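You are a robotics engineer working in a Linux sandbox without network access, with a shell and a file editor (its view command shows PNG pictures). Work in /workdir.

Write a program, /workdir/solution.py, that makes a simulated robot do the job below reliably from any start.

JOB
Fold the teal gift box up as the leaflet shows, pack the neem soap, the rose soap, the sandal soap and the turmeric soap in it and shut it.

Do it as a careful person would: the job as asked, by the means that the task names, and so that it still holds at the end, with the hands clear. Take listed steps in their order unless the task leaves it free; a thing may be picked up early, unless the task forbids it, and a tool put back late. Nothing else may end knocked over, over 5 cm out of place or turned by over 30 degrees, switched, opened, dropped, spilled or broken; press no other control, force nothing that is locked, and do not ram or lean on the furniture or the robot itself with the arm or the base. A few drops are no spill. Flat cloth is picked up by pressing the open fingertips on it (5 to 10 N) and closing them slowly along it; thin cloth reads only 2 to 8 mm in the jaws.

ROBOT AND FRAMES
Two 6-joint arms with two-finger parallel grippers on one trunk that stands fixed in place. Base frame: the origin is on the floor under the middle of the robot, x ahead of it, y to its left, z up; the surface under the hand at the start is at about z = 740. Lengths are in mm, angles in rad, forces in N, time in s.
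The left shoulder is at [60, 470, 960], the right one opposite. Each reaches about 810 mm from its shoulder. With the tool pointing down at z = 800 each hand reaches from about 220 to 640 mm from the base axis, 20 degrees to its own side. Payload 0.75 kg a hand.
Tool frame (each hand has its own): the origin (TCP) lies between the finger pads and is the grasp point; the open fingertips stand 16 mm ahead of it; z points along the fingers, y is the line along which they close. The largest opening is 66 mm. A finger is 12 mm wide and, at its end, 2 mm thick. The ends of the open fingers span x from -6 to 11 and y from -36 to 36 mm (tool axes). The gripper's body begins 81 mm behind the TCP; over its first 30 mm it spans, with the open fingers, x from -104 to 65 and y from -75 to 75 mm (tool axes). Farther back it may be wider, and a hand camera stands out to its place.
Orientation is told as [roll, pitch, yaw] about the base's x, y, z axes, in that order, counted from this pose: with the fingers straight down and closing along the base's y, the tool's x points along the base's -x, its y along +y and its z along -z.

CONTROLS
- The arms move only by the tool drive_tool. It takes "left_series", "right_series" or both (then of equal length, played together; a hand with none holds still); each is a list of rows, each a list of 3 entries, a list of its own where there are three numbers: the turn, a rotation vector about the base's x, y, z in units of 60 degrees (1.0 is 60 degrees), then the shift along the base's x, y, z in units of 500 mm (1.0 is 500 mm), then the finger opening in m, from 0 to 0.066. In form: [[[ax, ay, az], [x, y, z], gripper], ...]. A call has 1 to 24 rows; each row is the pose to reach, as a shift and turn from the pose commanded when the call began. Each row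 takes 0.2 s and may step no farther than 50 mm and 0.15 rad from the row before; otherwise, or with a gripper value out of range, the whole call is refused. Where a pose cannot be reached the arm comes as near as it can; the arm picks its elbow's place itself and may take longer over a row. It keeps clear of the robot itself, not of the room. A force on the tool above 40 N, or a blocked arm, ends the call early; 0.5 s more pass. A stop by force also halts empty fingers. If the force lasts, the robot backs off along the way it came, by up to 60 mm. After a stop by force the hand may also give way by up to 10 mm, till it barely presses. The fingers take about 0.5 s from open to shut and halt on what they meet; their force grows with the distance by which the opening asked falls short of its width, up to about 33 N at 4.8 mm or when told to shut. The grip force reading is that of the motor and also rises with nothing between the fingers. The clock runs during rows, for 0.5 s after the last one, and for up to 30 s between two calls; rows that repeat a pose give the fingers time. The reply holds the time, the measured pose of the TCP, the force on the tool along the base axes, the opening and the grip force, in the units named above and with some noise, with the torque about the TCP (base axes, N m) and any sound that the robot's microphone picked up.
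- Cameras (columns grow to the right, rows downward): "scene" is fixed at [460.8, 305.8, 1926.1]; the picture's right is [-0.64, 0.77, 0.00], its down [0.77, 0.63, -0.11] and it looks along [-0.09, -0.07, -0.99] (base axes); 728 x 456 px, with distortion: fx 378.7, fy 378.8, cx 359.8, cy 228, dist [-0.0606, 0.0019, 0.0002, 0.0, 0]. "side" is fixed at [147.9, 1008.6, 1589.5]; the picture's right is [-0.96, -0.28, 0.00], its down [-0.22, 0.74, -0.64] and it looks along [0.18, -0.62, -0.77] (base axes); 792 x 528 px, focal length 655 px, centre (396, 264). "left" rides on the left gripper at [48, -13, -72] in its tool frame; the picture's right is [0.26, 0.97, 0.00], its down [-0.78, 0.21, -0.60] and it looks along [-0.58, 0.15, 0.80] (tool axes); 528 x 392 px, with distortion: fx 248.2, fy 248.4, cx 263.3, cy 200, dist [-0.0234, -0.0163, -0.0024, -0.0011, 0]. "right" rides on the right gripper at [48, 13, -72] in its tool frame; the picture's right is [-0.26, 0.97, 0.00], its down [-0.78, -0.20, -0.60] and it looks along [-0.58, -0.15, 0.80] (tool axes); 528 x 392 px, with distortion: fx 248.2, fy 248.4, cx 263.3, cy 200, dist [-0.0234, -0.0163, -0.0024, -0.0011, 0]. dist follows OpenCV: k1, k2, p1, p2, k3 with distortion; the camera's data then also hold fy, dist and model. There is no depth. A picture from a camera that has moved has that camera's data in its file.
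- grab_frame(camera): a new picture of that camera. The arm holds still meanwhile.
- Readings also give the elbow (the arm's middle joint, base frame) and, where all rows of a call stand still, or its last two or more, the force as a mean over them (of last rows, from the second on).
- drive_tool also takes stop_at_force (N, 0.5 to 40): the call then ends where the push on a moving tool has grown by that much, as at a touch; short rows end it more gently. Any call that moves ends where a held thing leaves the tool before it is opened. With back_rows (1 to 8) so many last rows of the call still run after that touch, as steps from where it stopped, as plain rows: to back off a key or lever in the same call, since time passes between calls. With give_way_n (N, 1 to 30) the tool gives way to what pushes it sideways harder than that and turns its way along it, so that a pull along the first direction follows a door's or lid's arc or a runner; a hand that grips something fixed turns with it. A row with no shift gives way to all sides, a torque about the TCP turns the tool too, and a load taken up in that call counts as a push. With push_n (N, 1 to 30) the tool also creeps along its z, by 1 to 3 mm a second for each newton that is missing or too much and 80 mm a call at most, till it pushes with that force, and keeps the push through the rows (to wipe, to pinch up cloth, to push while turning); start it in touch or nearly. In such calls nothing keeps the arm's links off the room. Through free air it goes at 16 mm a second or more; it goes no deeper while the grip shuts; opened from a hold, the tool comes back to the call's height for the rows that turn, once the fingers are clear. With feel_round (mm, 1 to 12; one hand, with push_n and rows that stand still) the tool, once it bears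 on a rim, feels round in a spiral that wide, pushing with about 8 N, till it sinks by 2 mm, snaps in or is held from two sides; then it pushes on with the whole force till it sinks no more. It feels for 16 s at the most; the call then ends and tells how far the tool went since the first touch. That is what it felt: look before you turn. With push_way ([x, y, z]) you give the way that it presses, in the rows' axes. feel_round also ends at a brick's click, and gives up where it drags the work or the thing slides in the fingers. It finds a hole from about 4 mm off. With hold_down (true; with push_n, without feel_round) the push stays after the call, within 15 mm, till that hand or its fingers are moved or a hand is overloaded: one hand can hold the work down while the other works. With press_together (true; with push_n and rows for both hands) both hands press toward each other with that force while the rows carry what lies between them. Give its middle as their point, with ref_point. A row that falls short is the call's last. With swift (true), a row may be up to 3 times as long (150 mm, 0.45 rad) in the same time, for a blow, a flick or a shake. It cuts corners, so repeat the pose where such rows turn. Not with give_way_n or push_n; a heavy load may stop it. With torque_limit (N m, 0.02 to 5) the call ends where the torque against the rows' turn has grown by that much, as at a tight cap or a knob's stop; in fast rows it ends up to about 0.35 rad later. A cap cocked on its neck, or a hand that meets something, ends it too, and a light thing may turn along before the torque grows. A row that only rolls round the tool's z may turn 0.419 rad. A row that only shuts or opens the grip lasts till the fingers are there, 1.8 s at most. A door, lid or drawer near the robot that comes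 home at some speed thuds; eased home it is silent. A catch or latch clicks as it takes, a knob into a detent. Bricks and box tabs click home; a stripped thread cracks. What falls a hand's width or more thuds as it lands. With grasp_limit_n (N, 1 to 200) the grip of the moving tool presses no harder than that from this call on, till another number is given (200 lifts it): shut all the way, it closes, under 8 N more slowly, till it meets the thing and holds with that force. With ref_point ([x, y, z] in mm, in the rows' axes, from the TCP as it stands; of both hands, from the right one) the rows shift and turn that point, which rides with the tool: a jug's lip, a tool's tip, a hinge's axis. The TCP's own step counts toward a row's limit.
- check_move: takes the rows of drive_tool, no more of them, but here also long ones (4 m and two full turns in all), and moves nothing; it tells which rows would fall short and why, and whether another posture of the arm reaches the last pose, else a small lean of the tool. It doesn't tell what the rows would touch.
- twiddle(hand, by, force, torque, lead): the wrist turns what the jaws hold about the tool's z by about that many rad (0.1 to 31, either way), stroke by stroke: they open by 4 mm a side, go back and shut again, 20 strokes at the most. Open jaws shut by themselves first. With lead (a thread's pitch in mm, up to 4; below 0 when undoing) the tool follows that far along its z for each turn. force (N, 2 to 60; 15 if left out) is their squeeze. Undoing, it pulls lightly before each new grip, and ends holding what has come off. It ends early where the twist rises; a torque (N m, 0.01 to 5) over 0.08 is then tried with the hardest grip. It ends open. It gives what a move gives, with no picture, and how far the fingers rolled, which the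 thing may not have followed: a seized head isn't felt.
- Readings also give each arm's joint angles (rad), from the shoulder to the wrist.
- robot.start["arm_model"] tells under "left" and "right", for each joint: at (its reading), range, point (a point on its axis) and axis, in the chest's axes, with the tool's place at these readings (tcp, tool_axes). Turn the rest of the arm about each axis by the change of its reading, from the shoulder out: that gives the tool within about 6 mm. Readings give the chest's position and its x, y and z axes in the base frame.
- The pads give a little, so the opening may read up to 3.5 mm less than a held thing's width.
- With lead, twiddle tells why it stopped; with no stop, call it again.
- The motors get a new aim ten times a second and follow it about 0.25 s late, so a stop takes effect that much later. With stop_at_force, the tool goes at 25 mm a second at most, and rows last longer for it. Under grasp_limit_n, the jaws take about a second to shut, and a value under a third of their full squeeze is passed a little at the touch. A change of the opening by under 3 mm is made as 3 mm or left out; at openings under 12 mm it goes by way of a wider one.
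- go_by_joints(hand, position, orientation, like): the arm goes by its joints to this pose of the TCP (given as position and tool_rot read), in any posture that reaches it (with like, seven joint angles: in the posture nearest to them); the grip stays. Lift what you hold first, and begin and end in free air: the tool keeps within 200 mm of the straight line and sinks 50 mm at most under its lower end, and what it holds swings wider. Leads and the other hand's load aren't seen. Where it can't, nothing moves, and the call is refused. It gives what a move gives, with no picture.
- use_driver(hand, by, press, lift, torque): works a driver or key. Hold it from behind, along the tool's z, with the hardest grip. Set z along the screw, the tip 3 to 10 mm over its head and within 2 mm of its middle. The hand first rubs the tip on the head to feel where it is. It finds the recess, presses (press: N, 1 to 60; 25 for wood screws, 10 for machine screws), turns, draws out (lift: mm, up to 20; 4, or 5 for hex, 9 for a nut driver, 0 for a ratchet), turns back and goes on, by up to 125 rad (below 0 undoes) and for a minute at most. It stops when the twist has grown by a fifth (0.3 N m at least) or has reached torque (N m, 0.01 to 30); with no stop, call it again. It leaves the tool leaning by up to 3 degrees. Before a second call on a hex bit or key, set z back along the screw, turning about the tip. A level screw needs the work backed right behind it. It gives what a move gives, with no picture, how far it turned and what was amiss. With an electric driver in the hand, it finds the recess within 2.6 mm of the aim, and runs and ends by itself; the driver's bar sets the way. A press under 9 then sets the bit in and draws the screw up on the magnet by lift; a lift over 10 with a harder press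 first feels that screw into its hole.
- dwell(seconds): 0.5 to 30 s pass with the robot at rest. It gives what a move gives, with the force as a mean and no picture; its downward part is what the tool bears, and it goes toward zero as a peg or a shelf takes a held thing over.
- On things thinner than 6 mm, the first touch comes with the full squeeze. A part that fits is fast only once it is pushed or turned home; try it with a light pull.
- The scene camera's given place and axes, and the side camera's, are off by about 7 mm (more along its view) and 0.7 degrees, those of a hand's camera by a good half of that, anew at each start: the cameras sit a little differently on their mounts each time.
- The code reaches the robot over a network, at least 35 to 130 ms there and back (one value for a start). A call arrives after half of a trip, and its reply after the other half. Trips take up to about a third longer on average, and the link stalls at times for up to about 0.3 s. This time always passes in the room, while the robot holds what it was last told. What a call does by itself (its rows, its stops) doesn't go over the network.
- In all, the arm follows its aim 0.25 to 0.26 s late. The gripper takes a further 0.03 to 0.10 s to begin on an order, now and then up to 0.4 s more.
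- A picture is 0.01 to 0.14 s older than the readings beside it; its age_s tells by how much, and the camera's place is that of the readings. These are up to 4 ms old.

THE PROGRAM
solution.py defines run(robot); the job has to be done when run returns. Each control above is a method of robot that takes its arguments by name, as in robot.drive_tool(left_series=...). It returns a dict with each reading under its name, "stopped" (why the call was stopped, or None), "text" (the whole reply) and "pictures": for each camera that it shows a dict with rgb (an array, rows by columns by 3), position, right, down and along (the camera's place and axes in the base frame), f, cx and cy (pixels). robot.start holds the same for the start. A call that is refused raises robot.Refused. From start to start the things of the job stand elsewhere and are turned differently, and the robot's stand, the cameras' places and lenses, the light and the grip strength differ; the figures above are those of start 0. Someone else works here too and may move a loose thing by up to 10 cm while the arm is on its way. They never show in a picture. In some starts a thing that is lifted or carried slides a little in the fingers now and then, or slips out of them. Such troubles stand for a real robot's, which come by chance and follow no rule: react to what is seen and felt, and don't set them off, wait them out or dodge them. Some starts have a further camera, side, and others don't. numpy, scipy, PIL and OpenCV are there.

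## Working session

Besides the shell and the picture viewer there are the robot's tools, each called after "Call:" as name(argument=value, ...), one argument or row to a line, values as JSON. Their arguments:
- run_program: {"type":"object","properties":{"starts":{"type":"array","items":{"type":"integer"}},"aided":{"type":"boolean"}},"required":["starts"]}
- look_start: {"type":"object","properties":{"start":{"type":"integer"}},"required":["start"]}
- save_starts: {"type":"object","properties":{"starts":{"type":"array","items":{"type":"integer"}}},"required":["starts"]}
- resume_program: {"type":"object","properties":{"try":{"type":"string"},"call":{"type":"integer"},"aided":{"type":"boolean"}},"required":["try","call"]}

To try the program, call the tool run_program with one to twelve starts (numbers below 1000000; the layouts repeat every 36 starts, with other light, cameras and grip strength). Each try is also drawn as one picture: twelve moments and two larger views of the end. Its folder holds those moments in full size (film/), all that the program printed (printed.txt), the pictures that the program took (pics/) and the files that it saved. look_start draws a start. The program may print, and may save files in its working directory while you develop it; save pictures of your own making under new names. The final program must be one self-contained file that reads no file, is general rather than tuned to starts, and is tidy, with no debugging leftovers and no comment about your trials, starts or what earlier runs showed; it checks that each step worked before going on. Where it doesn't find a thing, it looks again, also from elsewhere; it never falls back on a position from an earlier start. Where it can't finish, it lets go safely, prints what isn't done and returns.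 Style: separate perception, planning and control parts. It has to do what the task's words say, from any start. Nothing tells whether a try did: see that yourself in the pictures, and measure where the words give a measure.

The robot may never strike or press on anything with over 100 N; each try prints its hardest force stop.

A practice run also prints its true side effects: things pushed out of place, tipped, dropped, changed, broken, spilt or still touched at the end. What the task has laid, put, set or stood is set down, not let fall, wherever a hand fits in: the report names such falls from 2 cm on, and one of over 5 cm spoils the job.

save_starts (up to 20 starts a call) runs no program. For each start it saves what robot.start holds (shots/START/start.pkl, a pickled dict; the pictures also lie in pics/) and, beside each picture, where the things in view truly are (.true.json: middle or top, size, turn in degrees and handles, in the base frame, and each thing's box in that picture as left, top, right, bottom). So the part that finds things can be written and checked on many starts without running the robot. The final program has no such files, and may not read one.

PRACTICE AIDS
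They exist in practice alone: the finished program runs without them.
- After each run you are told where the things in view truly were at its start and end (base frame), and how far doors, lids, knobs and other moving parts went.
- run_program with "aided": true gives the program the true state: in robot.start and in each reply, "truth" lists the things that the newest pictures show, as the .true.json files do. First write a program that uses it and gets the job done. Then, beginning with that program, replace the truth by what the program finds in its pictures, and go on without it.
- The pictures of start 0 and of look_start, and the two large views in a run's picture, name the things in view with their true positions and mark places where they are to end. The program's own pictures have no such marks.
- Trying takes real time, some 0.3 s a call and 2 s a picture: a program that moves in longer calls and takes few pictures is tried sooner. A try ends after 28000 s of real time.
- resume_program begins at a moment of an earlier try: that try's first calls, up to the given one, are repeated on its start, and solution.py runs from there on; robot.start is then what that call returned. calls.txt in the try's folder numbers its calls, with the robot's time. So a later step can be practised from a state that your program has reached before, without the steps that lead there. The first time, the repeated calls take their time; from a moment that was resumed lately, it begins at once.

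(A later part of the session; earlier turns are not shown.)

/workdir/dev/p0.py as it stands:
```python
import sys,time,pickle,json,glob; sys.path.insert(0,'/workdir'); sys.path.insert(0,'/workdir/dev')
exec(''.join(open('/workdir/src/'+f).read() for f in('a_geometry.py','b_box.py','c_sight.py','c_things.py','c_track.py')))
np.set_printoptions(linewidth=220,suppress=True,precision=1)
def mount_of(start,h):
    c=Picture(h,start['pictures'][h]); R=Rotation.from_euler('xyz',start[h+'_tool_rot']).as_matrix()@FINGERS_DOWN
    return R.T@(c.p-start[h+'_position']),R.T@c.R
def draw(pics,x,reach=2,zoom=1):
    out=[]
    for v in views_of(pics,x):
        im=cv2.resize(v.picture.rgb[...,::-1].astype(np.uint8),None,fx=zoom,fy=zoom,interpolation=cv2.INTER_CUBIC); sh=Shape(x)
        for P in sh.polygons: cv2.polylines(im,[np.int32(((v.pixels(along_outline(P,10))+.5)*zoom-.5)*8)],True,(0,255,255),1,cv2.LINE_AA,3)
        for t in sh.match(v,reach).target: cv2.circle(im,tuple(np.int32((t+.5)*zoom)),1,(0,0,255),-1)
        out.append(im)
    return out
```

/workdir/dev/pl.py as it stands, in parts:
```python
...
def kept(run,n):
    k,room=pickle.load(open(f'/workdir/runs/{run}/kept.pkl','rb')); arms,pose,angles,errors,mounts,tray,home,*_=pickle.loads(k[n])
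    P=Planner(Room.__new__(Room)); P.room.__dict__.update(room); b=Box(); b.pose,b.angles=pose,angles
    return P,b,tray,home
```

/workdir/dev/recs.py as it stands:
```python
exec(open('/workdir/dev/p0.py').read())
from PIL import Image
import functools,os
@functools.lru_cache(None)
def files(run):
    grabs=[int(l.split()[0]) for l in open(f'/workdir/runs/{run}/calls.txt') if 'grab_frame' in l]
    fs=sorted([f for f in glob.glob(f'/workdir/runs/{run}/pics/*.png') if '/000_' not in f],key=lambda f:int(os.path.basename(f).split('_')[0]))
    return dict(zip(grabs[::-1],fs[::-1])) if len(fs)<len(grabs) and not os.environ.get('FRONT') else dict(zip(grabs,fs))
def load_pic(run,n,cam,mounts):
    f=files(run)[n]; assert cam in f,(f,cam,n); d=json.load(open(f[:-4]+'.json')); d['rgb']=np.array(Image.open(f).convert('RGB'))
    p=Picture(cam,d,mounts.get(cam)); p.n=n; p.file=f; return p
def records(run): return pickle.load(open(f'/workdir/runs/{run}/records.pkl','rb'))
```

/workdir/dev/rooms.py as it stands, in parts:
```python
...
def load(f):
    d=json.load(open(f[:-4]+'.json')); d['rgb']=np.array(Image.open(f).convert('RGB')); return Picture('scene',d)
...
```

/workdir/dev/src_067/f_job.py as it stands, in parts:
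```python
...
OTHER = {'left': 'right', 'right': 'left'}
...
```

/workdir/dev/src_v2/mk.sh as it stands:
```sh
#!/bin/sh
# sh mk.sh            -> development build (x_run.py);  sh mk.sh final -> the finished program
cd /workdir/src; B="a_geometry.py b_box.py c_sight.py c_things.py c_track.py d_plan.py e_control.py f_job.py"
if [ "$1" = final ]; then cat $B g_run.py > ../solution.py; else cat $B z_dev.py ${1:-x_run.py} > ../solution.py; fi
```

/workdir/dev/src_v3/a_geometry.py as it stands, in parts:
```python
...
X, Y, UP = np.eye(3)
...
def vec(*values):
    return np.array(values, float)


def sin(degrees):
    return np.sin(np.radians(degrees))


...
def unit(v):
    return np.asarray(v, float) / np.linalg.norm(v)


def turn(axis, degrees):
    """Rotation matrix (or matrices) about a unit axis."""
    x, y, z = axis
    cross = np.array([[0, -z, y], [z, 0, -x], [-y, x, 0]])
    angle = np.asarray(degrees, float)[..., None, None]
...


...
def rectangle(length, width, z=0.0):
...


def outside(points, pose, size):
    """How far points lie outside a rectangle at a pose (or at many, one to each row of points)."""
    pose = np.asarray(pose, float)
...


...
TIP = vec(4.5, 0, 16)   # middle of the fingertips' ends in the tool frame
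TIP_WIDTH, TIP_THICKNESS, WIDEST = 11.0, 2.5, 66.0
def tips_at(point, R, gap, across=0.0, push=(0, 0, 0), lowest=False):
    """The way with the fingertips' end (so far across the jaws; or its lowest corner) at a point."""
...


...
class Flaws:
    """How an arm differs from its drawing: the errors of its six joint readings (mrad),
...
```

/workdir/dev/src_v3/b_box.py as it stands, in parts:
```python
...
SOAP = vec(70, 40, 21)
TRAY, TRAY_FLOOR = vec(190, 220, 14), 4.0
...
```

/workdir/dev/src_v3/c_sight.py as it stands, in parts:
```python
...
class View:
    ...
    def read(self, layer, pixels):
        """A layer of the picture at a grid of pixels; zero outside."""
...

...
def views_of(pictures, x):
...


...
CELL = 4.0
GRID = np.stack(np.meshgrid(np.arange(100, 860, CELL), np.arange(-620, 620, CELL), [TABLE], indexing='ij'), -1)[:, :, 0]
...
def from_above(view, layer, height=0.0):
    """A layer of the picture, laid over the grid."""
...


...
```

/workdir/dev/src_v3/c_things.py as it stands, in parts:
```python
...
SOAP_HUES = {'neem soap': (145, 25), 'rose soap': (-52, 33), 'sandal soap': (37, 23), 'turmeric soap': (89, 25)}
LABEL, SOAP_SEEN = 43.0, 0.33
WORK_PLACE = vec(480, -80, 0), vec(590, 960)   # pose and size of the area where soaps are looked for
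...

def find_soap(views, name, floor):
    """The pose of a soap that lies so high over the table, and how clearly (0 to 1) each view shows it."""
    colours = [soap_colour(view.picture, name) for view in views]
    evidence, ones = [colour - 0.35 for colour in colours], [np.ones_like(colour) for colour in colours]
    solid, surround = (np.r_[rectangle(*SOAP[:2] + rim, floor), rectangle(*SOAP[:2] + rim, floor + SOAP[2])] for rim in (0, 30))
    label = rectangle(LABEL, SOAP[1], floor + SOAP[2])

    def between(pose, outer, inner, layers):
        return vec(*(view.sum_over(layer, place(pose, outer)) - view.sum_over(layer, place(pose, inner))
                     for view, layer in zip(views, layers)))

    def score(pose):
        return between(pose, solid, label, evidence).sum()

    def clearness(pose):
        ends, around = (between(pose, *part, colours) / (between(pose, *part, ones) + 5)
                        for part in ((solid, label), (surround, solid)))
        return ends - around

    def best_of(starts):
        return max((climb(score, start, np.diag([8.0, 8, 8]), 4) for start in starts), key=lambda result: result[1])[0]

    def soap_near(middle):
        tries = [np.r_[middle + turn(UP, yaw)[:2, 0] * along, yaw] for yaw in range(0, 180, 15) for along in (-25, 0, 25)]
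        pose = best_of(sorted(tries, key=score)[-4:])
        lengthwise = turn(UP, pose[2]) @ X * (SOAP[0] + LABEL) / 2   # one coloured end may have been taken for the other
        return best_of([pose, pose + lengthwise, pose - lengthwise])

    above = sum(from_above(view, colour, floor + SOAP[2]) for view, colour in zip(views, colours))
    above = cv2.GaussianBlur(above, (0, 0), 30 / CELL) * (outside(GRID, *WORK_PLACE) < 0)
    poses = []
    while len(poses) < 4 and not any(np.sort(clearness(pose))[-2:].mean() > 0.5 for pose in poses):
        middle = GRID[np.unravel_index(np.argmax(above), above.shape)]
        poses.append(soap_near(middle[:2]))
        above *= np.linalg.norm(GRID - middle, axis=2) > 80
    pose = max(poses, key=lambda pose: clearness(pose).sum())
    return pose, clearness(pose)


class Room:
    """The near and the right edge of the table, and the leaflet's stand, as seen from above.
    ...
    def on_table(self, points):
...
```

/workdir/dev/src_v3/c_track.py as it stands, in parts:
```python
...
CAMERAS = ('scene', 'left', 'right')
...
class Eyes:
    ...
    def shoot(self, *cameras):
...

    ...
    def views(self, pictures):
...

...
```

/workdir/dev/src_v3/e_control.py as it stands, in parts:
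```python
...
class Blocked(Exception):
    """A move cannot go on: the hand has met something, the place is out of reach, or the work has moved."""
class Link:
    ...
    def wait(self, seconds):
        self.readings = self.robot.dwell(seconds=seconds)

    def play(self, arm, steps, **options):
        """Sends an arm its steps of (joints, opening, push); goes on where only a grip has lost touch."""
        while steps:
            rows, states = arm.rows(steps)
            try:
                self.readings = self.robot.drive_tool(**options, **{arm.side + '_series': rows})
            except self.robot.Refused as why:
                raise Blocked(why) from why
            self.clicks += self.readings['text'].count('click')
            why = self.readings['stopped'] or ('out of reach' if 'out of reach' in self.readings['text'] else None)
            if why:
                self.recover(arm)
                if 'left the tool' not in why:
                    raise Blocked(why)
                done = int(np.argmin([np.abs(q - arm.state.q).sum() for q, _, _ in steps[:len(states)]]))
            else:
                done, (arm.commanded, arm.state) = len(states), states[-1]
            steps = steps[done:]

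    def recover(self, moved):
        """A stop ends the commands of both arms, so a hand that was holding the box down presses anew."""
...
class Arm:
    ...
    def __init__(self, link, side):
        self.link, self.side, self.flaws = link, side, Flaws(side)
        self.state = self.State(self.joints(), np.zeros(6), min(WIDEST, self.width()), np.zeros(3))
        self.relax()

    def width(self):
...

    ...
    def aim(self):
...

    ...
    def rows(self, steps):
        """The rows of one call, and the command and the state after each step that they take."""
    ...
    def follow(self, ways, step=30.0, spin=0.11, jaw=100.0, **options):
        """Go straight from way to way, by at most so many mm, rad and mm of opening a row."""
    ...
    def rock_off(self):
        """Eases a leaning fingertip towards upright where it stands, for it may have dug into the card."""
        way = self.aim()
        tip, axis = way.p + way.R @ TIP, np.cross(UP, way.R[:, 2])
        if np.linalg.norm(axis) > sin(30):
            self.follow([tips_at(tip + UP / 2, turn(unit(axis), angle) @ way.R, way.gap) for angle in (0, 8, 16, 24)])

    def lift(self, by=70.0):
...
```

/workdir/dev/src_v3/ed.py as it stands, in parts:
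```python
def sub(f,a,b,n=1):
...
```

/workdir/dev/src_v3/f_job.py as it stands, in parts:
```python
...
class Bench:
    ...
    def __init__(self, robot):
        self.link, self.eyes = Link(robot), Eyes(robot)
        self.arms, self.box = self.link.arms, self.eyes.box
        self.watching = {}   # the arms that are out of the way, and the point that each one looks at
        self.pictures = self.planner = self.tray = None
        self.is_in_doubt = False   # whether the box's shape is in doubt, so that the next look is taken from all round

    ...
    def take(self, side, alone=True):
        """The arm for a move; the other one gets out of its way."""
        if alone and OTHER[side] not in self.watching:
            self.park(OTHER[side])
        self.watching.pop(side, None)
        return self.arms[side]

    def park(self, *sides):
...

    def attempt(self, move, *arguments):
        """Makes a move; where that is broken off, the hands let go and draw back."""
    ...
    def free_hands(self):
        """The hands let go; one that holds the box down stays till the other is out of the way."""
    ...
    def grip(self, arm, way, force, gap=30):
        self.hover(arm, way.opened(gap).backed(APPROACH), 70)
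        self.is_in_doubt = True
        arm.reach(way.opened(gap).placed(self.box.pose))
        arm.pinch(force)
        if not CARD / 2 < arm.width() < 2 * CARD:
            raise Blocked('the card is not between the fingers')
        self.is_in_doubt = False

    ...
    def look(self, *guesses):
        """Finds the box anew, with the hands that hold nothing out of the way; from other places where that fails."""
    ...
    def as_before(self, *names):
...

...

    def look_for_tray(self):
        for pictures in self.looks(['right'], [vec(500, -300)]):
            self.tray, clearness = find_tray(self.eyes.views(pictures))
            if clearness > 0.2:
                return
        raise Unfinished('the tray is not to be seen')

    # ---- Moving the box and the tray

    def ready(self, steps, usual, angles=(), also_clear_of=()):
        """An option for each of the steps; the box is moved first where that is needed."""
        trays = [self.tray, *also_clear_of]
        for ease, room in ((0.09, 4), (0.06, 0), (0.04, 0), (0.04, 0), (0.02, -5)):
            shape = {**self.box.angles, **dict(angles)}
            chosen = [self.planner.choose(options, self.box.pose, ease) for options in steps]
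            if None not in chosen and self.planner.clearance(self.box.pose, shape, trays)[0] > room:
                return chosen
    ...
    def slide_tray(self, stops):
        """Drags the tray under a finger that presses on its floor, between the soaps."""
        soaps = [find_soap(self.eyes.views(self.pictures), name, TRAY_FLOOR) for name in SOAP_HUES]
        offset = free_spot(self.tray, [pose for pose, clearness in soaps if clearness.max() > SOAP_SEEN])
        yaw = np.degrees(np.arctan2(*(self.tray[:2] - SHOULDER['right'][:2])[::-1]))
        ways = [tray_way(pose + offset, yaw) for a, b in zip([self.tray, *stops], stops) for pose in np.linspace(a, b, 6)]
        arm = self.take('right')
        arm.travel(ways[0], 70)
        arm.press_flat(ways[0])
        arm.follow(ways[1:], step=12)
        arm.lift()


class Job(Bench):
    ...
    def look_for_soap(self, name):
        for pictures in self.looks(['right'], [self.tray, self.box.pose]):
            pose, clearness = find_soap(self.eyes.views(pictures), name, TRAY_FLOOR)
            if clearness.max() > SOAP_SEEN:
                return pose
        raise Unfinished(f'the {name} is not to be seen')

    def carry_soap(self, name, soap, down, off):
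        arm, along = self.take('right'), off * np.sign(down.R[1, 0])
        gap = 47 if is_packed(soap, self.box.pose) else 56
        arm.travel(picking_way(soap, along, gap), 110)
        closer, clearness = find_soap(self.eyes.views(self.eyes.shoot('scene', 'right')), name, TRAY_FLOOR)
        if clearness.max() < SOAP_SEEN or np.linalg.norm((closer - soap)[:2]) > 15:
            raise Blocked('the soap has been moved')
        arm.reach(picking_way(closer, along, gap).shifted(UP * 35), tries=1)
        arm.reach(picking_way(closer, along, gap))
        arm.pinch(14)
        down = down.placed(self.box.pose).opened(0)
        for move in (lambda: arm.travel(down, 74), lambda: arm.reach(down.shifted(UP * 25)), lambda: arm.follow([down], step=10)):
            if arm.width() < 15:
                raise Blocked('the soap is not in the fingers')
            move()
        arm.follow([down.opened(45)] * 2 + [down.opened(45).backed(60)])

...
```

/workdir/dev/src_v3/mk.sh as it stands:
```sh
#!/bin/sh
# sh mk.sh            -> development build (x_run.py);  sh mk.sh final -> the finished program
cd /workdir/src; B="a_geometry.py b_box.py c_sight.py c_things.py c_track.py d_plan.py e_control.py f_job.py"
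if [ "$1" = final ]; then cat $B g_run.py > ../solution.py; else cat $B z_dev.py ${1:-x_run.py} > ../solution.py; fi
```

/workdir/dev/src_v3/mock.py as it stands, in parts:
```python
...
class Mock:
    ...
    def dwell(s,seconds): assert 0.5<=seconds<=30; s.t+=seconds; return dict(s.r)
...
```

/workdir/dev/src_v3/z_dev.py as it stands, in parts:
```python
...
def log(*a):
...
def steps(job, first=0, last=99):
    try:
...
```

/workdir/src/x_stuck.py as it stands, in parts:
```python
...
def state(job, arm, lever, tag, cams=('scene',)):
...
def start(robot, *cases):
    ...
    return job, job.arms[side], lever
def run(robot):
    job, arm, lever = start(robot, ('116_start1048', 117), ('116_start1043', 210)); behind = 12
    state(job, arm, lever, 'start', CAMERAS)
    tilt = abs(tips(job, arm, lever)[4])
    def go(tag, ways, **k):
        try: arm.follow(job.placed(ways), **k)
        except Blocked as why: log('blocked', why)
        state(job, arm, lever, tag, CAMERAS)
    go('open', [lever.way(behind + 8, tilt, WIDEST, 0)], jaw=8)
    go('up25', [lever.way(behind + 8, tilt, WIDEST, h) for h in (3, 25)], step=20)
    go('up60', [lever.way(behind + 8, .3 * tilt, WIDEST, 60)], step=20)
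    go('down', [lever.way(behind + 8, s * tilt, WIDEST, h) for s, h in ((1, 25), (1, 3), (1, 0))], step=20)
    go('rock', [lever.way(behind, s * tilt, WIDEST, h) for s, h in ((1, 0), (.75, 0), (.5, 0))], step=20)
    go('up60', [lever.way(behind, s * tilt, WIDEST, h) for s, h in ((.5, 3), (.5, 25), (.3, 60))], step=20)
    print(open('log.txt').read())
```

View /tmp/m.png

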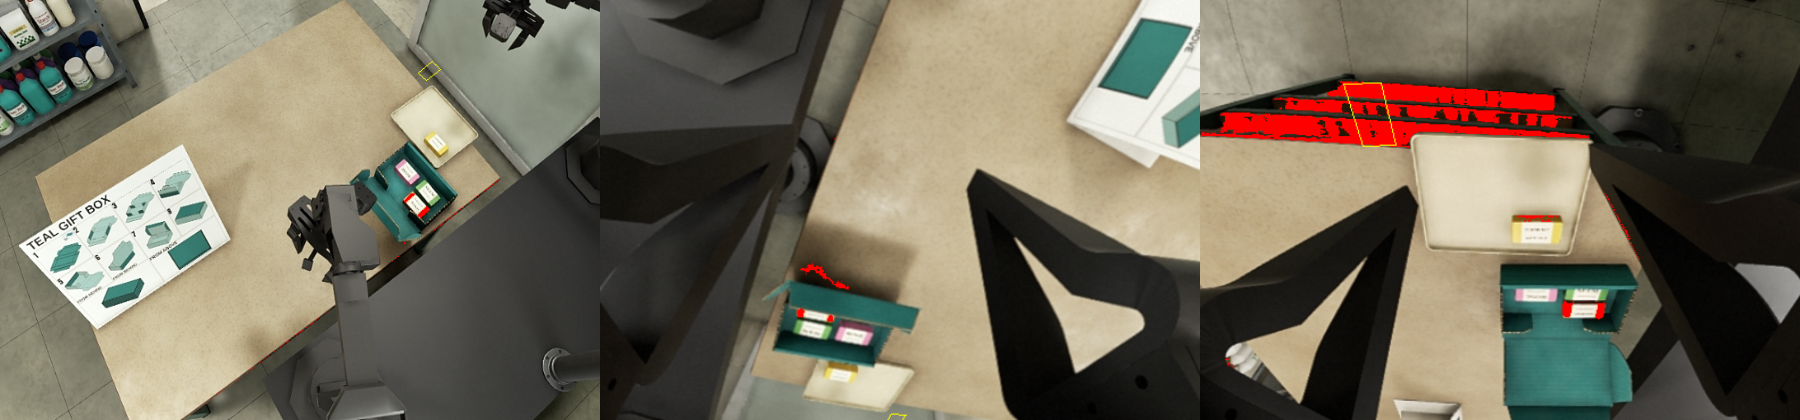

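```bash
cd /workdir; cd src; cat ed.py; python3 - <<'E'
from ed import sub
sub('c_things.py','''def find_soap(views, name, floor):
    """The pose of a soap that lies so high over the table, and how clearly (0 to 1) each view shows it."""
''','''def find_soap(views, name, room):
    """The pose of a soap, and how clearly (0 to 1) each view shows it: two coloured ends with a label between them."""
''')
sub('c_things.py','''    solid, surround = (np.r_[rectangle(*SOAP[:2] + rim, floor), rectangle(*SOAP[:2] + rim, floor + SOAP[2])] for rim in (0, 30))
    label = rectangle(LABEL, SOAP[1], floor + SOAP[2])
''','''    top = TRAY_FLOOR + SOAP[2]
    solid, surround = (np.r_[rectangle(*SOAP[:2] + rim, TRAY_FLOOR), rectangle(*SOAP[:2] + rim, top)] for rim in (0, 30))
    label, print_area = rectangle(LABEL, SOAP[1], top), rectangle(LABEL - 14, SOAP[1] - 14, top)
''')
sub('c_things.py','''        ends, around = (between(pose, *part, colours) / (between(pose, *part, ones) + 5)
                        for part in ((solid, label), (surround, solid)))
        return ends - around
''','''        ends, around, middle = (between(pose, *part, colours) / (between(pose, *part, ones) + 5)
                                for part in ((solid, label), (surround, solid), (print_area, label[:1])))
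        return ends - np.maximum(around, middle)
''')
sub('c_things.py','''    above = sum(from_above(view, colour, floor + SOAP[2]) for view, colour in zip(views, colours))
    above = cv2.GaussianBlur(above, (0, 0), 30 / CELL) * (outside(GRID, *WORK_PLACE) < 0)
    poses = []
    while len(poses) < 4 and''','''    above = sum(from_above(view, colour, top) for view, colour in zip(views, colours)) * (room.on_table(GRID) > -10)
    above = cv2.GaussianBlur(above, (0, 0), 30 / CELL) * (outside(GRID, *WORK_PLACE) < 0)
    poses = []
    while len(poses) < 6 and''')
s=open('f_job.py').read()
s=s.replace("find_soap(self.eyes.views(self.pictures), name, TRAY_FLOOR)","self.find_soap(self.pictures, name)").replace("find_soap(self.eyes.views(pictures), name, TRAY_FLOOR)","self.find_soap(pictures, name)").replace("find_soap(self.eyes.views(self.eyes.shoot('scene', 'right')), name, TRAY_FLOOR)","self.find_soap(self.eyes.shoot('scene', 'right'), name)")
s=s.replace('''    # ---- Moving the box and the tray
''','''    def find_soap(self, pictures, name):
        return find_soap(self.eyes.views(pictures), name, self.planner.room)

    # ---- Moving the box and the tray
''')
open('f_job.py','w').write(s)
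E
grep -n "find_soap" f_job.py; cd ..; ls runs | grep -E "^10[3568]" | tr '\n' ' '
cat > dev/soapeval2.py <<'E'
# old (v3) against new find_soap on the dev runs; usage: soapeval2.py GLOB
exec(open('/workdir/dev/recs.py').read())
import collections
new=find_soap; exec(open('/workdir/dev/src_v3/c_things.py').read().split('class Room')[0]); old=find_soap
C=collections.defaultdict(list)
for run in [os.path.basename(p) for p in sorted(glob.glob('/workdir/runs/'+sys.argv[1]))]:
    mounts,R=records(run); L=open(f'/workdir/runs/{run}/log.txt').read()
    if '== packing' not in L: continue
    room=Room.__new__(Room); room.__dict__.update(pickle.load(open(f'/workdir/runs/{run}/kept.pkl','rb'))[1])
    part=L.split('== packing the soaps')[1].split('== shutting')[0]; ns=[int(l.split()[0]) for l in part.split('\n') if ' look ' in l]
    for r in R:
        if r['pics'][-1][0] not in ns and r is not R[2]: continue
        try: V=views_of([load_pic(run,n,c,mounts) for n,c in r['pics']],r['after'])
        except (KeyError,AssertionError): continue
        for name in SOAP_HUES:
            t=r['th'].get(name)
            if not t: continue
            inbox=outside(vec(*t['centre'][:2],0)[None],r['after'][:3],vec(133,203))[0]<0
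            for tag,(pose,cl) in (('old',old(V,name,TRAY_FLOOR)),('new',new(V,name,room))):
                e=np.linalg.norm(pose[:2]-t['centre'][:2]); a=abs((pose[2]-t['yaw']+90)%180-90)
                C[name,bool(inbox),tag].append((cl.max(),e,a))
                if cl.max()>SOAP_SEEN and (e>16 or a>15): print('WRONG',tag,run,r['pics'][-1][0],name,inbox,np.round(cl,2),round(e),round(a))
for k in sorted(C):
    c=np.array(C[k]); seen=c[:,0]>SOAP_SEEN
    print(k,len(c),'unseen',(~seen).sum(),'clear min/med %.2f %.2f'%(c[:,0].min(),np.median(c[:,0])),'err med/max %.1f %.1f'%(np.median(c[seen,1]),c[seen,1].max()),'yaw %.1f %.1f'%(np.median(c[seen,2]),c[seen,2].max()))
E
(OMP_NUM_THREADS=1 timeout 560 python3 dev/soapeval2.py '106_start*' > /tmp/e1.txt 2>&1 &  OMP_NUM_THREADS=1 timeout 560 python3 dev/soapeval2.py '105_start*' > /tmp/e2.txt 2>&1; wait); echo; cat /tmp/e1.txt /tmp/e2.txt
```

```text
def sub(f,a,b,n=1):
    f='/workdir/src/'+f; s=open(f).read(); assert s.count(a)>=1,(f,a); assert n==0 or s.count(a)==1,('many',f,a); open(f,'w').write(s.replace(a,b))
146:    def find_soap(self, pictures, name):
147:        return find_soap(self.eyes.views(pictures), name, self.planner.room)
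197:        soaps = [self.find_soap(self.pictures, name) for name in SOAP_HUES]
496:            pose, clearness = self.find_soap(pictures, name)
505:        closer, clearness = self.find_soap(self.eyes.shoot('scene', 'right'), name)
103_start28 103_start29 103_start31 103_start32 103_start34 103_start35 103_start43 103_start46 103_start47 103_start54 103_start55 103_start61 105_start120 105_start121 105_start124 105_start125 105_start126 105_start128 106_start122 106_start123 106_start127 106_start129 106_start130 106_start131 106_start132 106_start133 106_start134 106_start135 106_start138 106_start141 108_start134 
('neem soap', False, 'new') 10 unseen 0 clear min/med 0.79 0.82 err med/max 5.2 10.3 yaw 1.2 3.0
('neem soap', False, 'old') 10 unseen 0 clear min/med 0.79 0.82 err med/max 5.2 10.3 yaw 1.2 3.0
('neem soap', True, 'new') 25 unseen 0 clear min/med 0.44 0.69 err med/max 4.5 5.9 yaw 1.0 5.0
('neem soap', True, 'old') 25 unseen 0 clear min/med 0.44 0.69 err med/max 4.5 5.9 yaw 1.0 5.0
('rose soap', False, 'new') 16 unseen 0 clear min/med 0.70 0.81 err med/max 4.3 8.1 yaw 1.5 2.5
('rose soap', False, 'old') 16 unseen 0 clear min/med 0.70 0.81 err med/max 4.3 8.1 yaw 1.5 2.5
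('rose soap', True, 'new') 19 unseen 4 clear min/med 0.11 0.63 err med/max 4.3 8.0 yaw 1.5 3.5
('rose soap', True, 'old') 19 unseen 4 clear min/med 0.09 0.63 err med/max 4.3 8.0 yaw 1.5 3.5
('sandal soap', False, 'new') 23 unseen 0 clear min/med 0.72 0.82 err med/max 4.5 8.5 yaw 1.0 3.0
('sandal soap', False, 'old') 23 unseen 0 clear min/med 0.72 0.82 err med/max 4.2 8.5 yaw 1.0 3.0
('sandal soap', True, 'new') 12 unseen 2 clear min/med 0.20 0.39 err med/max 4.6 5.7 yaw 2.0 5.5
('sandal soap', True, 'old') 12 unseen 2 clear min/med 0.17 0.39 err med/max 4.6 6.4 yaw 2.0 5.5
('turmeric soap', False, 'new') 29 unseen 0 clear min/med 0.58 0.74 err med/max 4.5 8.6 yaw 1.0 7.0
('turmeric soap', False, 'old') 29 unseen 0 clear min/med 0.58 0.74 err med/max 4.5 8.6 yaw 1.0 7.0
('turmeric soap', True, 'new') 6 unseen 3 clear min/med 0.11 0.32 err med/max 5.8 6.2 yaw 1.0 1.5
('turmeric soap', True, 'old') 6 unseen 3 clear min/med 0.11 0.31 err med/max 5.8 6.2 yaw 1.0 1.5
```

```bash
cd /workdir; (OMP_NUM_THREADS=1 OPENBLAS_NUM_THREADS=1 nohup python3 dev/soapeval2.py '106_start*' > /tmp/e1.txt 2>&1 &) ; cat > /tmp/s1041.py <<'E'
exec(open('/workdir/dev/recs.py').read())
run='116_start1041'
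F=files(run); cam=lambda n:os.path.basename(F[n]).split('_')[1][:-4]
mounts,x=pickle.load(open('/tmp/x1041.pkl','rb'))
P=lambda ns:[load_pic(run,n,cam(n),mounts) for n in ns]
room=Room(views_of(P([9,12,15,19,20,21]),x)); print(room.near,room.right)
wide=Room.__new__(Room); wide.near,wide.right=0,-999
for g in ([655,656,657],[672,673,674],[676,677],[680,681,682],[684,685],[712,713,714]):
    v=views_of(P(g),x)
    for r in (room,wide): t=time.time(); print(g,r is wide,*find_soap(v,'sandal soap',r),round(time.time()-t,1))
for n in SOAP_HUES: print(n,*find_soap(v,n,room))
E
OMP_NUM_THREADS=1 python3 /tmp/s1041.py
```

```text
224.0 -280.0
[655, 656, 657] False [ 415.7 -255.7  179.5] [0.8 0.7 0.8] 1.3
[655, 656, 657] True [ 415.7 -255.7  179.5] [0.8 0.7 0.8] 1.3
[672, 673, 674] False [303.6   1.9   4.5] [0.4 0.1 0.3] 6.7
[672, 673, 674] True [330.5  51.8 107. ] [0.  0.1 0.2] 6.7
[676, 677] False [242.3 -21.7  41. ] [0.1 0. ] 3.8
[676, 677] True [ 599. -336.    2.] [0.  0.3] 4.5
[680, 681, 682] False [303.7   5.7   9. ] [0.4 0.1 0.4] 6.2
[680, 681, 682] True [ 525.9 -332.5  182.5] [0.  0.  0.3] 4.9
[684, 685] False [269.9 112.1 127. ] [0.1 0. ] 3.3
[684, 685] True [ 676. -334.   -4.] [0.  0.2] 4.0
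[712, 713, 714] False [303.7   5.7   9. ] [0.4 0.1 0.4] 7.2
[712, 713, 714] True [ 525.  -334.5    4.5] [0.  0.  0.2] 5.8
neem soap [311.5 -47.7   4.5] [0.6 0.5 0.3]
rose soap [394.  -37.5 185. ] [0.8 0.9 0.3]
sandal soap [303.7   5.7   9. ] [0.4 0.1 0.4]
turmeric soap [ 413.5 -175.7  185. ] [0.7 0.7 0.4]
```

```bash
cd /workdir/src; python3 - <<'E'
from ed import sub
sub('e_control.py','''        self.readings = self.robot.dwell(seconds=seconds)
''','''        self.readings = self.robot.dwell(seconds=seconds)
        why = self.readings['stopped']
        if why:
            self.recover(self.arms['left' if 'left hand' in why else 'right'])
            raise Blocked(why)
''')
sub('e_control.py','''            rows, states = arm.rows(steps)
''','''            rows, states = arm.rows(steps)
            arm.has_pressed = any(push.any() for *_, push in [arm.state, *steps])
''')
sub('e_control.py','''        self.link, self.side, self.flaws = link, side, Flaws(side)
''','''        self.link, self.side, self.flaws = link, side, Flaws(side)
        self.has_pressed = False   # in its last move, whether that was finished or not
''')
sub('e_control.py','''        """Eases a leaning fingertip towards upright where it stands, for it may have dug into the card."""
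        way = self.aim()
        tip, axis = way.p + way.R @ TIP, np.cross(UP, way.R[:, 2])
        if np.linalg.norm(axis) > sin(30):
            self.follow([tips_at(tip + UP / 2, turn(unit(axis), angle) @ way.R, way.gap) for angle in (0, 8, 16, 24)])
''','''        """Eases a leaning hand towards upright about its lower fingertip, which may have dug into the card
        and would lift it. Jaws that have something between them open first."""
        for _ in range(3):
            way = self.aim()
            axis, lower = np.cross(UP, way.R[:, 2]), -np.clip(way.R[2, 1] / 0.3, -1, 1) / 2
            if np.linalg.norm(axis) < sin(26):
                return
            tip, gap = way.p + way.R @ (TIP + Y * lower * way.gap) + UP / 2, WIDEST if way.gap > 5 else way.gap
            with suppress(Blocked):
                self.follow([tips_at(tip, turn(unit(axis), angle) @ way.R, gap, lower * gap) for angle in (0, 8, 16, 24)], jaw=8)
''')
sub('f_job.py','''                    self.park(OTHER[side])
                with suppress(Blocked):
                    arm.rock_off()
''','''                    self.park(OTHER[side])
            if arm.has_pressed:
                arm.rock_off()
''')
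sub('f_job.py','''            raise Blocked('the soap has been moved')
''','''            self.is_in_doubt = True
            raise Blocked('the soap is not where it seemed to be')
''')
sub('f_job.py',"# whether the box's shape is in doubt, so that the next look is taken from all round","# whether something was misjudged, so that the next look is taken from all round")
s=open('x_stuck.py').read()
s=s[:s.index('def run(robot)')]+'''def run(robot):
    job, arm, lever = start(robot, ('116_start1048', 117), ('116_start1043', 209)); arm.has_pressed = True
    if arm.side == 'left': arm.state = arm.state._replace(gap=arm.width()); job.free_hands()
    else: log('finished', job.attempt(job.link.wait, 4))
    state(job, arm, lever, 'freed', CAMERAS)
    job.look(job.as_before(arm.side + ' side'))
    steps(job, 1, 2)
    print(open('log.txt').read())
'''
open('x_stuck.py','w').write(s)
E
sh mk.sh x_stuck.py; cat /tmp/e1.txt
```

```text
(no output)
```

Call:
resume_program(
  try="116_start1048",
  call=117,
  aided=true,
)

```text
start 1048: the program ran to its end; ended at 562 s after 145 calls; force stops 2, the hardest at 40 N; side effects: none; picture: runs/122_start1048/film.png
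truly, at the start (base frame, mm): teal gift box middle [370.0, 152.0, 741.0], turned -70.0 degrees; neem soap middle [577.0, -205.0, 754.0], turned -64.0 degrees; teal gift box inside top [372.0, 153.0, 743.0], turned -70.0 degrees; rose soap middle [500.0, -238.0, 754.0], turned -69.0 degrees; sandal soap middle [618.0, -300.0, 754.0], turned -71.0 degrees; turmeric soap middle [541.0, -333.0, 754.0], turned -65.0 degrees; teal gift box right front ear middle [327.0, 3.0, 741.0], turned to -0.0 degrees (shut 90.0, open 0.0); teal gift box right side middle [414.0, 35.0, 741.0], turned to 0.0 degrees (shut 90.0, open 0.0); teal gift box front wall middle [285.0, 121.0, 741.0], turned to -0.0 degrees (shut 90.0, open 0.0); teal gift box wall top middle [260.0, 111.0, 741.0], turned to -0.0 degrees (shut 90.0, open 0.0); teal gift box inner wall middle [234.0, 102.0, 741.0], turned to -0.0 degrees (shut 90.0, open 0.0); teal gift box right back ear middle [499.0, 66.0, 741.0], turned to 0.0 degrees (shut 90.0, open 0.0); teal gift box back wall middle [455.0, 184.0, 741.0], turned to -0.0 degrees (shut 90.0, open 0.0); teal gift box left front ear middle [240.0, 238.0, 741.0], turned to -0.0 degrees (shut 90.0, open 0.0); teal gift box left side middle [327.0, 270.0, 741.0], turned to 0.0 degrees (shut 90.0, open 0.0); teal gift box right lid wing middle [578.0, 107.0, 741.0], turned to 0.0 degrees (shut 90.0, open 0.0)
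truly, at the end (base frame, mm): teal gift box middle [367.0, -15.0, 741.0], turned -66.0 degrees; neem soap middle [595.0, -246.0, 754.0], turned -66.0 degrees; teal gift box inside top [369.0, -14.0, 743.0], turned -66.0 degrees; rose soap middle [526.0, -257.0, 754.0], turned -69.0 degrees; sandal soap middle [644.0, -319.0, 754.0], turned -71.0 degrees; turmeric soap middle [567.0, -352.0, 754.0], turned -65.0 degrees; guest soap tray middle [585.0, -288.0, 747.0], turned -157.0 degrees; teal gift box right front ear middle [326.0, -151.0, 765.0], turned to -7.9 degrees (shut 90.0, open 0.0); teal gift box right side middle [409.0, -110.0, 766.0], turned to 84.8 degrees (shut 90.0, open 0.0); teal gift box right back ear middle [493.0, -78.0, 765.0], turned to -7.8 degrees (shut 90.0, open 0.0); teal gift box right lid wing middle [578.0, -49.0, 742.0], turned to 0.6 degrees (shut 90.0, open 0.0); teal gift box front wall middle [284.0, -51.0, 742.0], turned to 0.1 degrees (shut 90.0, open 0.0); teal gift box wall top middle [259.0, -62.0, 742.0], turned to -0.0 degrees (shut 90.0, open 0.0); teal gift box left back ear middle [407.0, 119.0, 765.0], turned to -7.7 degrees (shut 90.0, open 0.0)
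truly, parts that move: teal gift box right front ear turns from 90 (shut) to 0 (open) degrees: -0 at the start, -22 to 0.3 on the way, -7.9 at the end; teal gift box right side turns from 90 (shut) to 0 (open) degrees: 0 at the start, 0 to 143.9 on the way, 84.8 at the end; teal gift box front wall turns from 90 (shut) to 0 (open) degrees: -0 at the start, -0 to 0.1 on the way, 0.1 at the end; teal gift box wall top turns from 90 (shut) to 0 (open) degrees: -0 at the start, -0 to -0 on the way, -0 at the end; teal gift box inner wall turns from 90 (shut) to 0 (open) degrees: -0 at the start, -0 to -0 on the way, -0 at the end; teal gift box right back ear turns from 90 (shut) to 0 (open) degrees: 0 at the start, -22 to 0.6 on the way, -7.8 at the end; teal gift box back wall turns from 90 (shut) to 0 (open) degrees: -0 at the start, -0.5 to -0 on the way, 0 at the end; teal gift box left front ear turns from 90 (shut) to 0 (open) degrees: -0 at the start, -23.1 to -0 on the way, -7.8 at the end
DONE 262 561.1
resumed 116_start1048 117
left [  0. 102.   0.] -1 [337. 108.  20.]
  free_hands
122 freed heel -43.4,53.8 toe 81.2 tilt -23 w66.0 g0 F [ 0  0 -9] box [343.0, 102.0, 742.0] 0 side 33.4 
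126 t248 look [341  99  20] e [-1.3 -2.2 -0.6] 419/5  ls=33(33) 0.9s
== folding the sides up
  bend left [  0. 102.] -1
   touch left -1.2 err [1.0, -0.2, 0.5]
   widths 11.6/12 g0.2 F21
142 t286 look [344  93  20] e [-1.1 -2.7 -0.7] 387/3  ls=78(79) lfe=2(-0) lbe=1(-0) 1.1s
  bend left [  0. 102.] -1
   touch left -0.9 err [-0.0, -0.5, 0.5]
   widths 20.0/19 g3.7 F21
157 t324 look [346  91  20] e [-1.5 -2.4 -0. ] 387/5  ls=86(86) lfe=1(-8) lbe=-7(-8) 1.0s
  carry [370. -50.  25.]
   pinch 1.8 32.8
169 t347 look [370 -49  25] e [-1.8 -2.4 -0.5] 372/2  0.8s
  prise right [ -35. -102.] 1
   touch right 0.7 err [0.6, -2.0, 0.5]
   slack -2.2
   widths 48.2/51 g0.1 F24
185 t381 look [368 -49  25] e [-2.1 -2.5 -0.6] 389/1  rs=0(1) rfe=1(0) rbe=0(1) 1.3s
  prise right [ -35. -102.] 1
   touch right 0.8 err [-0.1, 0.1, 0.5]
   slack -2.6
   widths 48.0/51 g0.0 F26
  !! 195 ['r'] stopped in row 2 (right hand): the force on the tool passed its limit  [] [ -4 -10   3]
   blocked in prise stopped in row 2 (right hand): the force on the to
  free_hands
201 t414 look [367 -40  24] e [-2.1 -2.2 -0.5] 336/2  rs=10(10) rfe=1(0) rbe=1(1) 1.0s
  prise right [ -35. -102.] 1
   touch right 0.9 err [0.2, -0.2, 0.5]
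   slack -1.2
   widths 50.8/52 g0.1 F29
216 t447 look [367 -38  24] e [-2.3 -1.9 -0.6] 329/1  rs=35(35) rfe=2(0) rbe=0(1) 0.7s
  bend right [ -35. -102.] 1
   touch right 0.8 err [-0.6, 0.6, 0.5]
   widths 10.4/12 g0.0 F16
232 t486 look [365 -28  23] e [-2.3 -1.2 -0.5] 348/0  rs=70(72) rfe=-2(-1) rbe=1(-1) 0.9s
  bend right [ -35. -102.] 1
   touch right 0.8 err [-0.1, -0.9, 0.5]
   widths 19.6/19 g2.1 F24
247 t523 look [365 -22  23] e [-2.6 -1.4 -0.5] 347/1  rs=82(84) rfe=-6(-6) rbe=-4(-6) 1.0s
  bend right [ -35. -102.] 1
   touch right 0.8 err [0.2, 0.5, 0.5]
   widths 19.2/19 g3.3 F21
262 t561 look [365 -16  22] e [-1.7 -1.6 -0.6] 344/1  rs=83(85) rfe=-7(-8) rbe=-5(-8) 0.9s
```

Call:
resume_program(
  try="116_start1043",
  call=209,
  aided=true,
)

```text
start 1043: the program ran to its end; ended at 570 s after 79 calls; force stops 1, the hardest at 40 N; side effects: soap dish was pushed out of place; picture: runs/123_start1043/film.png
truly, at the start (base frame, mm): teal gift box middle [292.0, 153.0, 741.0], turned -74.0 degrees; neem soap middle [520.0, -205.0, 754.0], turned -177.0 degrees; teal gift box inside top [293.0, 153.0, 743.0], turned -74.0 degrees; rose soap middle [519.0, -121.0, 754.0], turned 178.0 degrees; sandal soap middle [416.0, -205.0, 754.0], turned 176.0 degrees; turmeric soap middle [415.0, -121.0, 754.0], turned -178.0 degrees; teal gift box back wall middle [379.0, 177.0, 741.0], turned to -0.0 degrees (shut 90.0, open 0.0); teal gift box right back ear middle [413.0, 56.0, 741.0], turned to 0.0 degrees (shut 90.0, open 0.0); teal gift box lid middle [461.0, 200.0, 741.0], turned to -0.0 degrees (shut 90.0, open 0.0); teal gift box right lid wing middle [495.0, 91.0, 741.0], turned to 0.0 degrees (shut 90.0, open 0.0);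 teal gift box right side middle [326.0, 32.0, 741.0], turned to 0.0 degrees (shut 90.0, open 0.0); guest soap tray middle [467.0, -163.0, 747.0], turned 90.0 degrees; teal gift box left back ear middle [345.0, 298.0, 741.0], turned to 0.0 degrees (shut 90.0, open 0.0); teal gift box lid flap middle [539.0, 222.0, 741.0], turned to 0.0 degrees (shut 90.0, open 0.0); teal gift box left lid wing middle [433.0, 312.0, 741.0], turned to 0.0 degrees (shut 90.0, open 0.0); teal gift box front wall middle [204.0, 128.0, 741.0], turned to -0.0 degrees (shut 90.0, open 0.0)
truly, at the end (base frame, mm): teal gift box middle [351.0, -29.0, 742.0], turned -60.0 degrees; neem soap middle [651.0, -306.0, 754.0], turned -177.0 degrees; teal gift box inside top [352.0, -29.0, 743.0], turned -60.0 degrees; rose soap middle [650.0, -222.0, 754.0], turned 178.0 degrees; sandal soap middle [547.0, -306.0, 754.0], turned 176.0 degrees; turmeric soap middle [546.0, -222.0, 754.0], turned -178.0 degrees; guest soap tray middle [598.0, -264.0, 747.0], turned 90.0 degrees; teal gift box right front ear middle [323.0, -168.0, 765.0], turned to -6.3 degrees (shut 90.0, open 0.0); teal gift box right side middle [402.0, -120.0, 766.0], turned to 84.9 degrees (shut 90.0, open 0.0); teal gift box right back ear middle [482.0, -78.0, 765.0], turned to -6.3 degrees (shut 90.0, open 0.0); teal gift box right lid wing middle [563.0, -41.0, 742.0], turned to 0.4 degrees (shut 90.0, open 0.0); box leaflet middle [565.0, 560.0, 873.0], turned -92.0 degrees; teal gift box front wall middle [272.0, -74.0, 742.0], turned to 0.0 degrees (shut 90.0, open 0.0); teal gift box wall top middle [248.0, -88.0, 742.0], turned to -0.0 degrees (shut 90.0, open 0.0); teal gift box inner wall middle [225.0, -101.0,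 742.0], turned to -0.0 degrees (shut 90.0, open 0.0); teal gift box left back ear middle [375.0, 109.0, 765.0], turned to -13.5 degrees (shut 90.0, open 0.0)
truly, parts that move: teal gift box back wall turns from 90 (shut) to 0 (open) degrees: -0 at the start, -0.3 to 0.2 on the way, -0 at the end; teal gift box right back ear turns from 90 (shut) to 0 (open) degrees: 0 at the start, -21.3 to 0.1 on the way, -6.3 at the end; teal gift box lid turns from 90 (shut) to 0 (open) degrees: -0 at the start, -0.1 to 0.2 on the way, -0.1 at the end; teal gift box right lid wing turns from 90 (shut) to 0 (open) degrees: 0 at the start, 0 to 0.4 on the way, 0.4 at the end; teal gift box right side turns from 90 (shut) to 0 (open) degrees: 0 at the start, 0 to 143.8 on the way, 84.9 at the end; teal gift box left back ear turns from 90 (shut) to 0 (open) degrees: 0 at the start, -31.9 to 0 on the way, -13.5 at the end; teal gift box lid flap turns from 90 (shut) to 0 (open) degrees: 0 at the start, 0 to 0 on the way, 0 at the end; teal gift box left lid wing turns from 90 (shut) to 0 (open) degrees: 0 at the start, 0 to 0.2 on the way, 0.2 at the end
DONE 288 570.1
resumed 116_start1043 209
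right [ -35. -102.    0.] 1 [369. -49.  25.]
  !! 210 [] stopped (right hand): the force on the tool passed its limit at 40 N ( []
  free_hands
finished False
215 freed heel -42.2,55.1 toe 80.5 tilt -21 w66.0 g0 F [-1 -2 -8] box [361.0, -45.0, 742.0] 0 side 25.2 
219 t422 look [366 -41  23] e [5.2 3.3 0. ] 354/2  rs=27(25) 0.9s
== folding the sides up
  carry [340.  80.   4.]
   pinch 2.0 25.8
231 t444 look [339  80   3] e [5.6 2.3 0.3] 332/6  0.8s
  bend left [-35. 102.] 1
   touch left -0.7 err [-0.1, -0.7, 0.5]
   widths 20.0/19 g6.8 F19
246 t478 look [340  77   2] e [ 5.8  1.9 -0.2] 326/4  ls=86(88) lfe=-11(-14) lbe=-12(-14) 1.0s
  carry [360. -40.  30.]
   pinch 1.8 32.7
258 t501 look [358 -38  29] e [4.8 3.1 0. ] 339/1  0.8s
  bend right [ -35. -102.] -1
   touch right -0.2 err [0.1, 0.4, 0.5]
   widths 9.8/11 g0.0 F22
273 t536 look [356 -31  29] e [ 5.   2.3 -0.1] 328/3  rs=74(76) rfe=1(0) rbe=2(0) 0.8s
  bend right [ -35. -102.] -1
   touch right -0.2 err [1.4, 1.3, 0.5]
   widths 18.8/19 g5.0 F17
288 t570 look [355 -26  29] e [4.7 2.7 0.1] 352/1  rs=83(85) rfe=-4(-6) rbe=-4(-6) 1.0s
```

```bash
cd /workdir; cat /tmp/e1.txt; pgrep -f soapeval2; diff -r dev/src_v3 src -x 'x_*' -x __pycache__ | head -150
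```

```text
WRONG old 106_start127 665 sandal soap True [ 0.1 -0.   0.3] 19 4
WRONG new 106_start127 665 sandal soap True [ 0.1 -0.   0.3] 19 4
WRONG old 106_start134 678 turmeric soap True [0.1 0.  0.3] 21 9
WRONG new 106_start134 678 turmeric soap True [0.1 0.  0.3] 21 9
WRONG old 106_start141 21 sandal soap False [0.  0.  0.5] 317 88
WRONG new 106_start141 21 sandal soap False [0.4 0.  0.1] 5 24
WRONG old 106_start141 673 sandal soap True [0.  0.  0.5] 440 84
WRONG old 106_start141 681 sandal soap True [0.  0.  0.5] 440 84
('neem soap', False, 'new') 22 unseen 0 clear min/med 0.62 0.77 err med/max 4.5 13.6 yaw 1.0 4.5
('neem soap', False, 'old') 22 unseen 0 clear min/med 0.62 0.77 err med/max 4.5 13.6 yaw 1.0 4.5
('neem soap', True, 'new') 52 unseen 0 clear min/med 0.42 0.62 err med/max 4.1 11.4 yaw 1.0 4.0
('neem soap', True, 'old') 52 unseen 0 clear min/med 0.42 0.62 err med/max 4.1 11.4 yaw 1.0 4.0
('rose soap', False, 'new') 34 unseen 0 clear min/med 0.53 0.79 err med/max 4.7 13.3 yaw 1.0 7.0
('rose soap', False, 'old') 34 unseen 0 clear min/med 0.53 0.79 err med/max 4.7 13.4 yaw 1.0 7.0
('rose soap', True, 'new') 40 unseen 3 clear min/med 0.16 0.71 err med/max 4.3 13.0 yaw 1.0 4.5
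('rose soap', True, 'old') 40 unseen 3 clear min/med 0.15 0.71 err med/max 4.3 13.0 yaw 1.0 4.5
('sandal soap', False, 'new') 46 unseen 0 clear min/med 0.44 0.79 err med/max 5.0 12.3 yaw 1.0 24.5
('sandal soap', False, 'old') 46 unseen 0 clear min/med 0.47 0.79 err med/max 5.0 317.2 yaw 1.0 88.0
('sandal soap', True, 'new') 28 unseen 1 clear min/med 0.29 0.41 err med/max 6.5 18.8 yaw 2.0 7.0
('sandal soap', True, 'old') 28 unseen 1 clear min/med 0.29 0.41 err med/max 7.3 439.8 yaw 2.5 84.5
('turmeric soap', False, 'new') 61 unseen 1 clear min/med 0.20 0.76 err med/max 4.4 13.2 yaw 0.8 6.5
('turmeric soap', False, 'old') 61 unseen 1 clear min/med 0.20 0.76 err med/max 4.4 13.2 yaw 0.8 6.5
('turmeric soap', True, 'new') 13 unseen 4 clear min/med 0.19 0.38 err med/max 7.2 20.8 yaw 2.0 9.0
('turmeric soap', True, 'old') 13 unseen 4 clear min/med 0.19 0.38 err med/max 7.2 20.8 yaw 2.0 9.0
diff -r -x 'x_*' -x __pycache__ dev/src_v3/c_things.py src/c_things.py
43,44c43,44
< def find_soap(views, name, floor):
<     """The pose of a soap that lies so high over the table, and how clearly (0 to 1) each view shows it."""
---
> def find_soap(views, name, room):
>     """The pose of a soap, and how clearly (0 to 1) each view shows it: two coloured ends with a label between them."""
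47,48c47,49
<     solid, surround = (np.r_[rectangle(*SOAP[:2] + rim, floor), rectangle(*SOAP[:2] + rim, floor + SOAP[2])] for rim in (0, 30))
<     label = rectangle(LABEL, SOAP[1], floor + SOAP[2])
---
>     top = TRAY_FLOOR + SOAP[2]
>     solid, surround = (np.r_[rectangle(*SOAP[:2] + rim, TRAY_FLOOR), rectangle(*SOAP[:2] + rim, top)] for rim in (0, 30))
>     label, print_area = rectangle(LABEL, SOAP[1], top), rectangle(LABEL - 14, SOAP[1] - 14, top)
58,60c59,61
<         ends, around = (between(pose, *part, colours) / (between(pose, *part, ones) + 5)
<                         for part in ((solid, label), (surround, solid)))
<         return ends - around
---
>         ends, around, middle = (between(pose, *part, colours) / (between(pose, *part, ones) + 5)
>                                 for part in ((solid, label), (surround, solid), (print_area, label[:1])))
>         return ends - np.maximum(around, middle)
71c72
<     above = sum(from_above(view, colour, floor + SOAP[2]) for view, colour in zip(views, colours))
---
>     above = sum(from_above(view, colour, top) for view, colour in zip(views, colours)) * (room.on_table(GRID) > -10)
74c75
<     while len(poses) < 4 and not any(np.sort(clearness(pose))[-2:].mean() > 0.5 for pose in poses):
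---
>     while len(poses) < 6 and not any(np.sort(clearness(pose))[-2:].mean() > 0.5 for pose in poses):
diff -r -x 'x_*' -x __pycache__ dev/src_v3/e_control.py src/e_control.py
19a20,23
>         why = self.readings['stopped']
>         if why:
>             self.recover(self.arms['left' if 'left hand' in why else 'right'])
>             raise Blocked(why)
24a29
>             arm.has_pressed = any(push.any() for *_, push in [arm.state, *steps])
61a67
>         self.has_pressed = False   # in its last move, whether that was finished or not
215,219c221,230
<         """Eases a leaning fingertip towards upright where it stands, for it may have dug into the card."""
<         way = self.aim()
<         tip, axis = way.p + way.R @ TIP, np.cross(UP, way.R[:, 2])
<         if np.linalg.norm(axis) > sin(30):
<             self.follow([tips_at(tip + UP / 2, turn(unit(axis), angle) @ way.R, way.gap) for angle in (0, 8, 16, 24)])
---
>         """Eases a leaning hand towards upright about its lower fingertip, which may have dug into the card
>         and would lift it. Jaws that have something between them open first."""
>         for _ in range(3):
>             way = self.aim()
>             axis, lower = np.cross(UP, way.R[:, 2]), -np.clip(way.R[2, 1] / 0.3, -1, 1) / 2
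>             if np.linalg.norm(axis) < sin(26):
>                 return
>             tip, gap = way.p + way.R @ (TIP + Y * lower * way.gap) + UP / 2, WIDEST if way.gap > 5 else way.gap
>             with suppress(Blocked):
>                 self.follow([tips_at(tip, turn(unit(axis), angle) @ way.R, gap, lower * gap) for angle in (0, 8, 16, 24)], jaw=8)
diff -r -x 'x_*' -x __pycache__ dev/src_v3/f_job.py src/f_job.py
29c29
<         self.is_in_doubt = False   # whether the box's shape is in doubt, so that the next look is taken from all round
---
>         self.is_in_doubt = False   # whether something was misjudged, so that the next look is taken from all round
63,64c63,64
<                 with suppress(Blocked):
<                     arm.rock_off()
---
>             if arm.has_pressed:
>                 arm.rock_off()
145a146,148
>     def find_soap(self, pictures, name):
>         return find_soap(self.eyes.views(pictures), name, self.planner.room)
> 
194c197
<         soaps = [find_soap(self.eyes.views(self.pictures), name, TRAY_FLOOR) for name in SOAP_HUES]
---
>         soaps = [self.find_soap(self.pictures, name) for name in SOAP_HUES]
493c496
<             pose, clearness = find_soap(self.eyes.views(pictures), name, TRAY_FLOOR)
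---
>             pose, clearness = self.find_soap(pictures, name)
502c505
<         closer, clearness = find_soap(self.eyes.views(self.eyes.shoot('scene', 'right')), name, TRAY_FLOOR)
---
>         closer, clearness = self.find_soap(self.eyes.shoot('scene', 'right'), name)
504c507,508
<             raise Blocked('the soap has been moved')
---
>             self.is_in_doubt = True
>             raise Blocked('the soap is not where it seemed to be')
```

```bash
cd /workdir/src; sh mk.sh final; cd ..; cp solution.py dev/final_v4.py; rm -rf dev/src_v4; cp -r src dev/src_v4; python3 -m pyflakes solution.py 2>/dev/null | head; awk 'length>135' solution.py | wc -l; (OMP_NUM_THREADS=1 timeout 500 python3 src/mock.py 8 2>&1 | tail -8)
```

```text
0
MOCK blocked close_lid a wing has caught on a side [400. -60.  95.]
8 462 1170 head 1247 0.41 carry_soap T550,-300 s330,60,-6 P B B c370,-50,25 P B B c350,0,90 T T c340,-60,95 P B B R c350,-10,112 P B B B c340,-10,72 P B P B c400,-60,95 R S T520,-310 p386,89,95 T355,-153 ok
```

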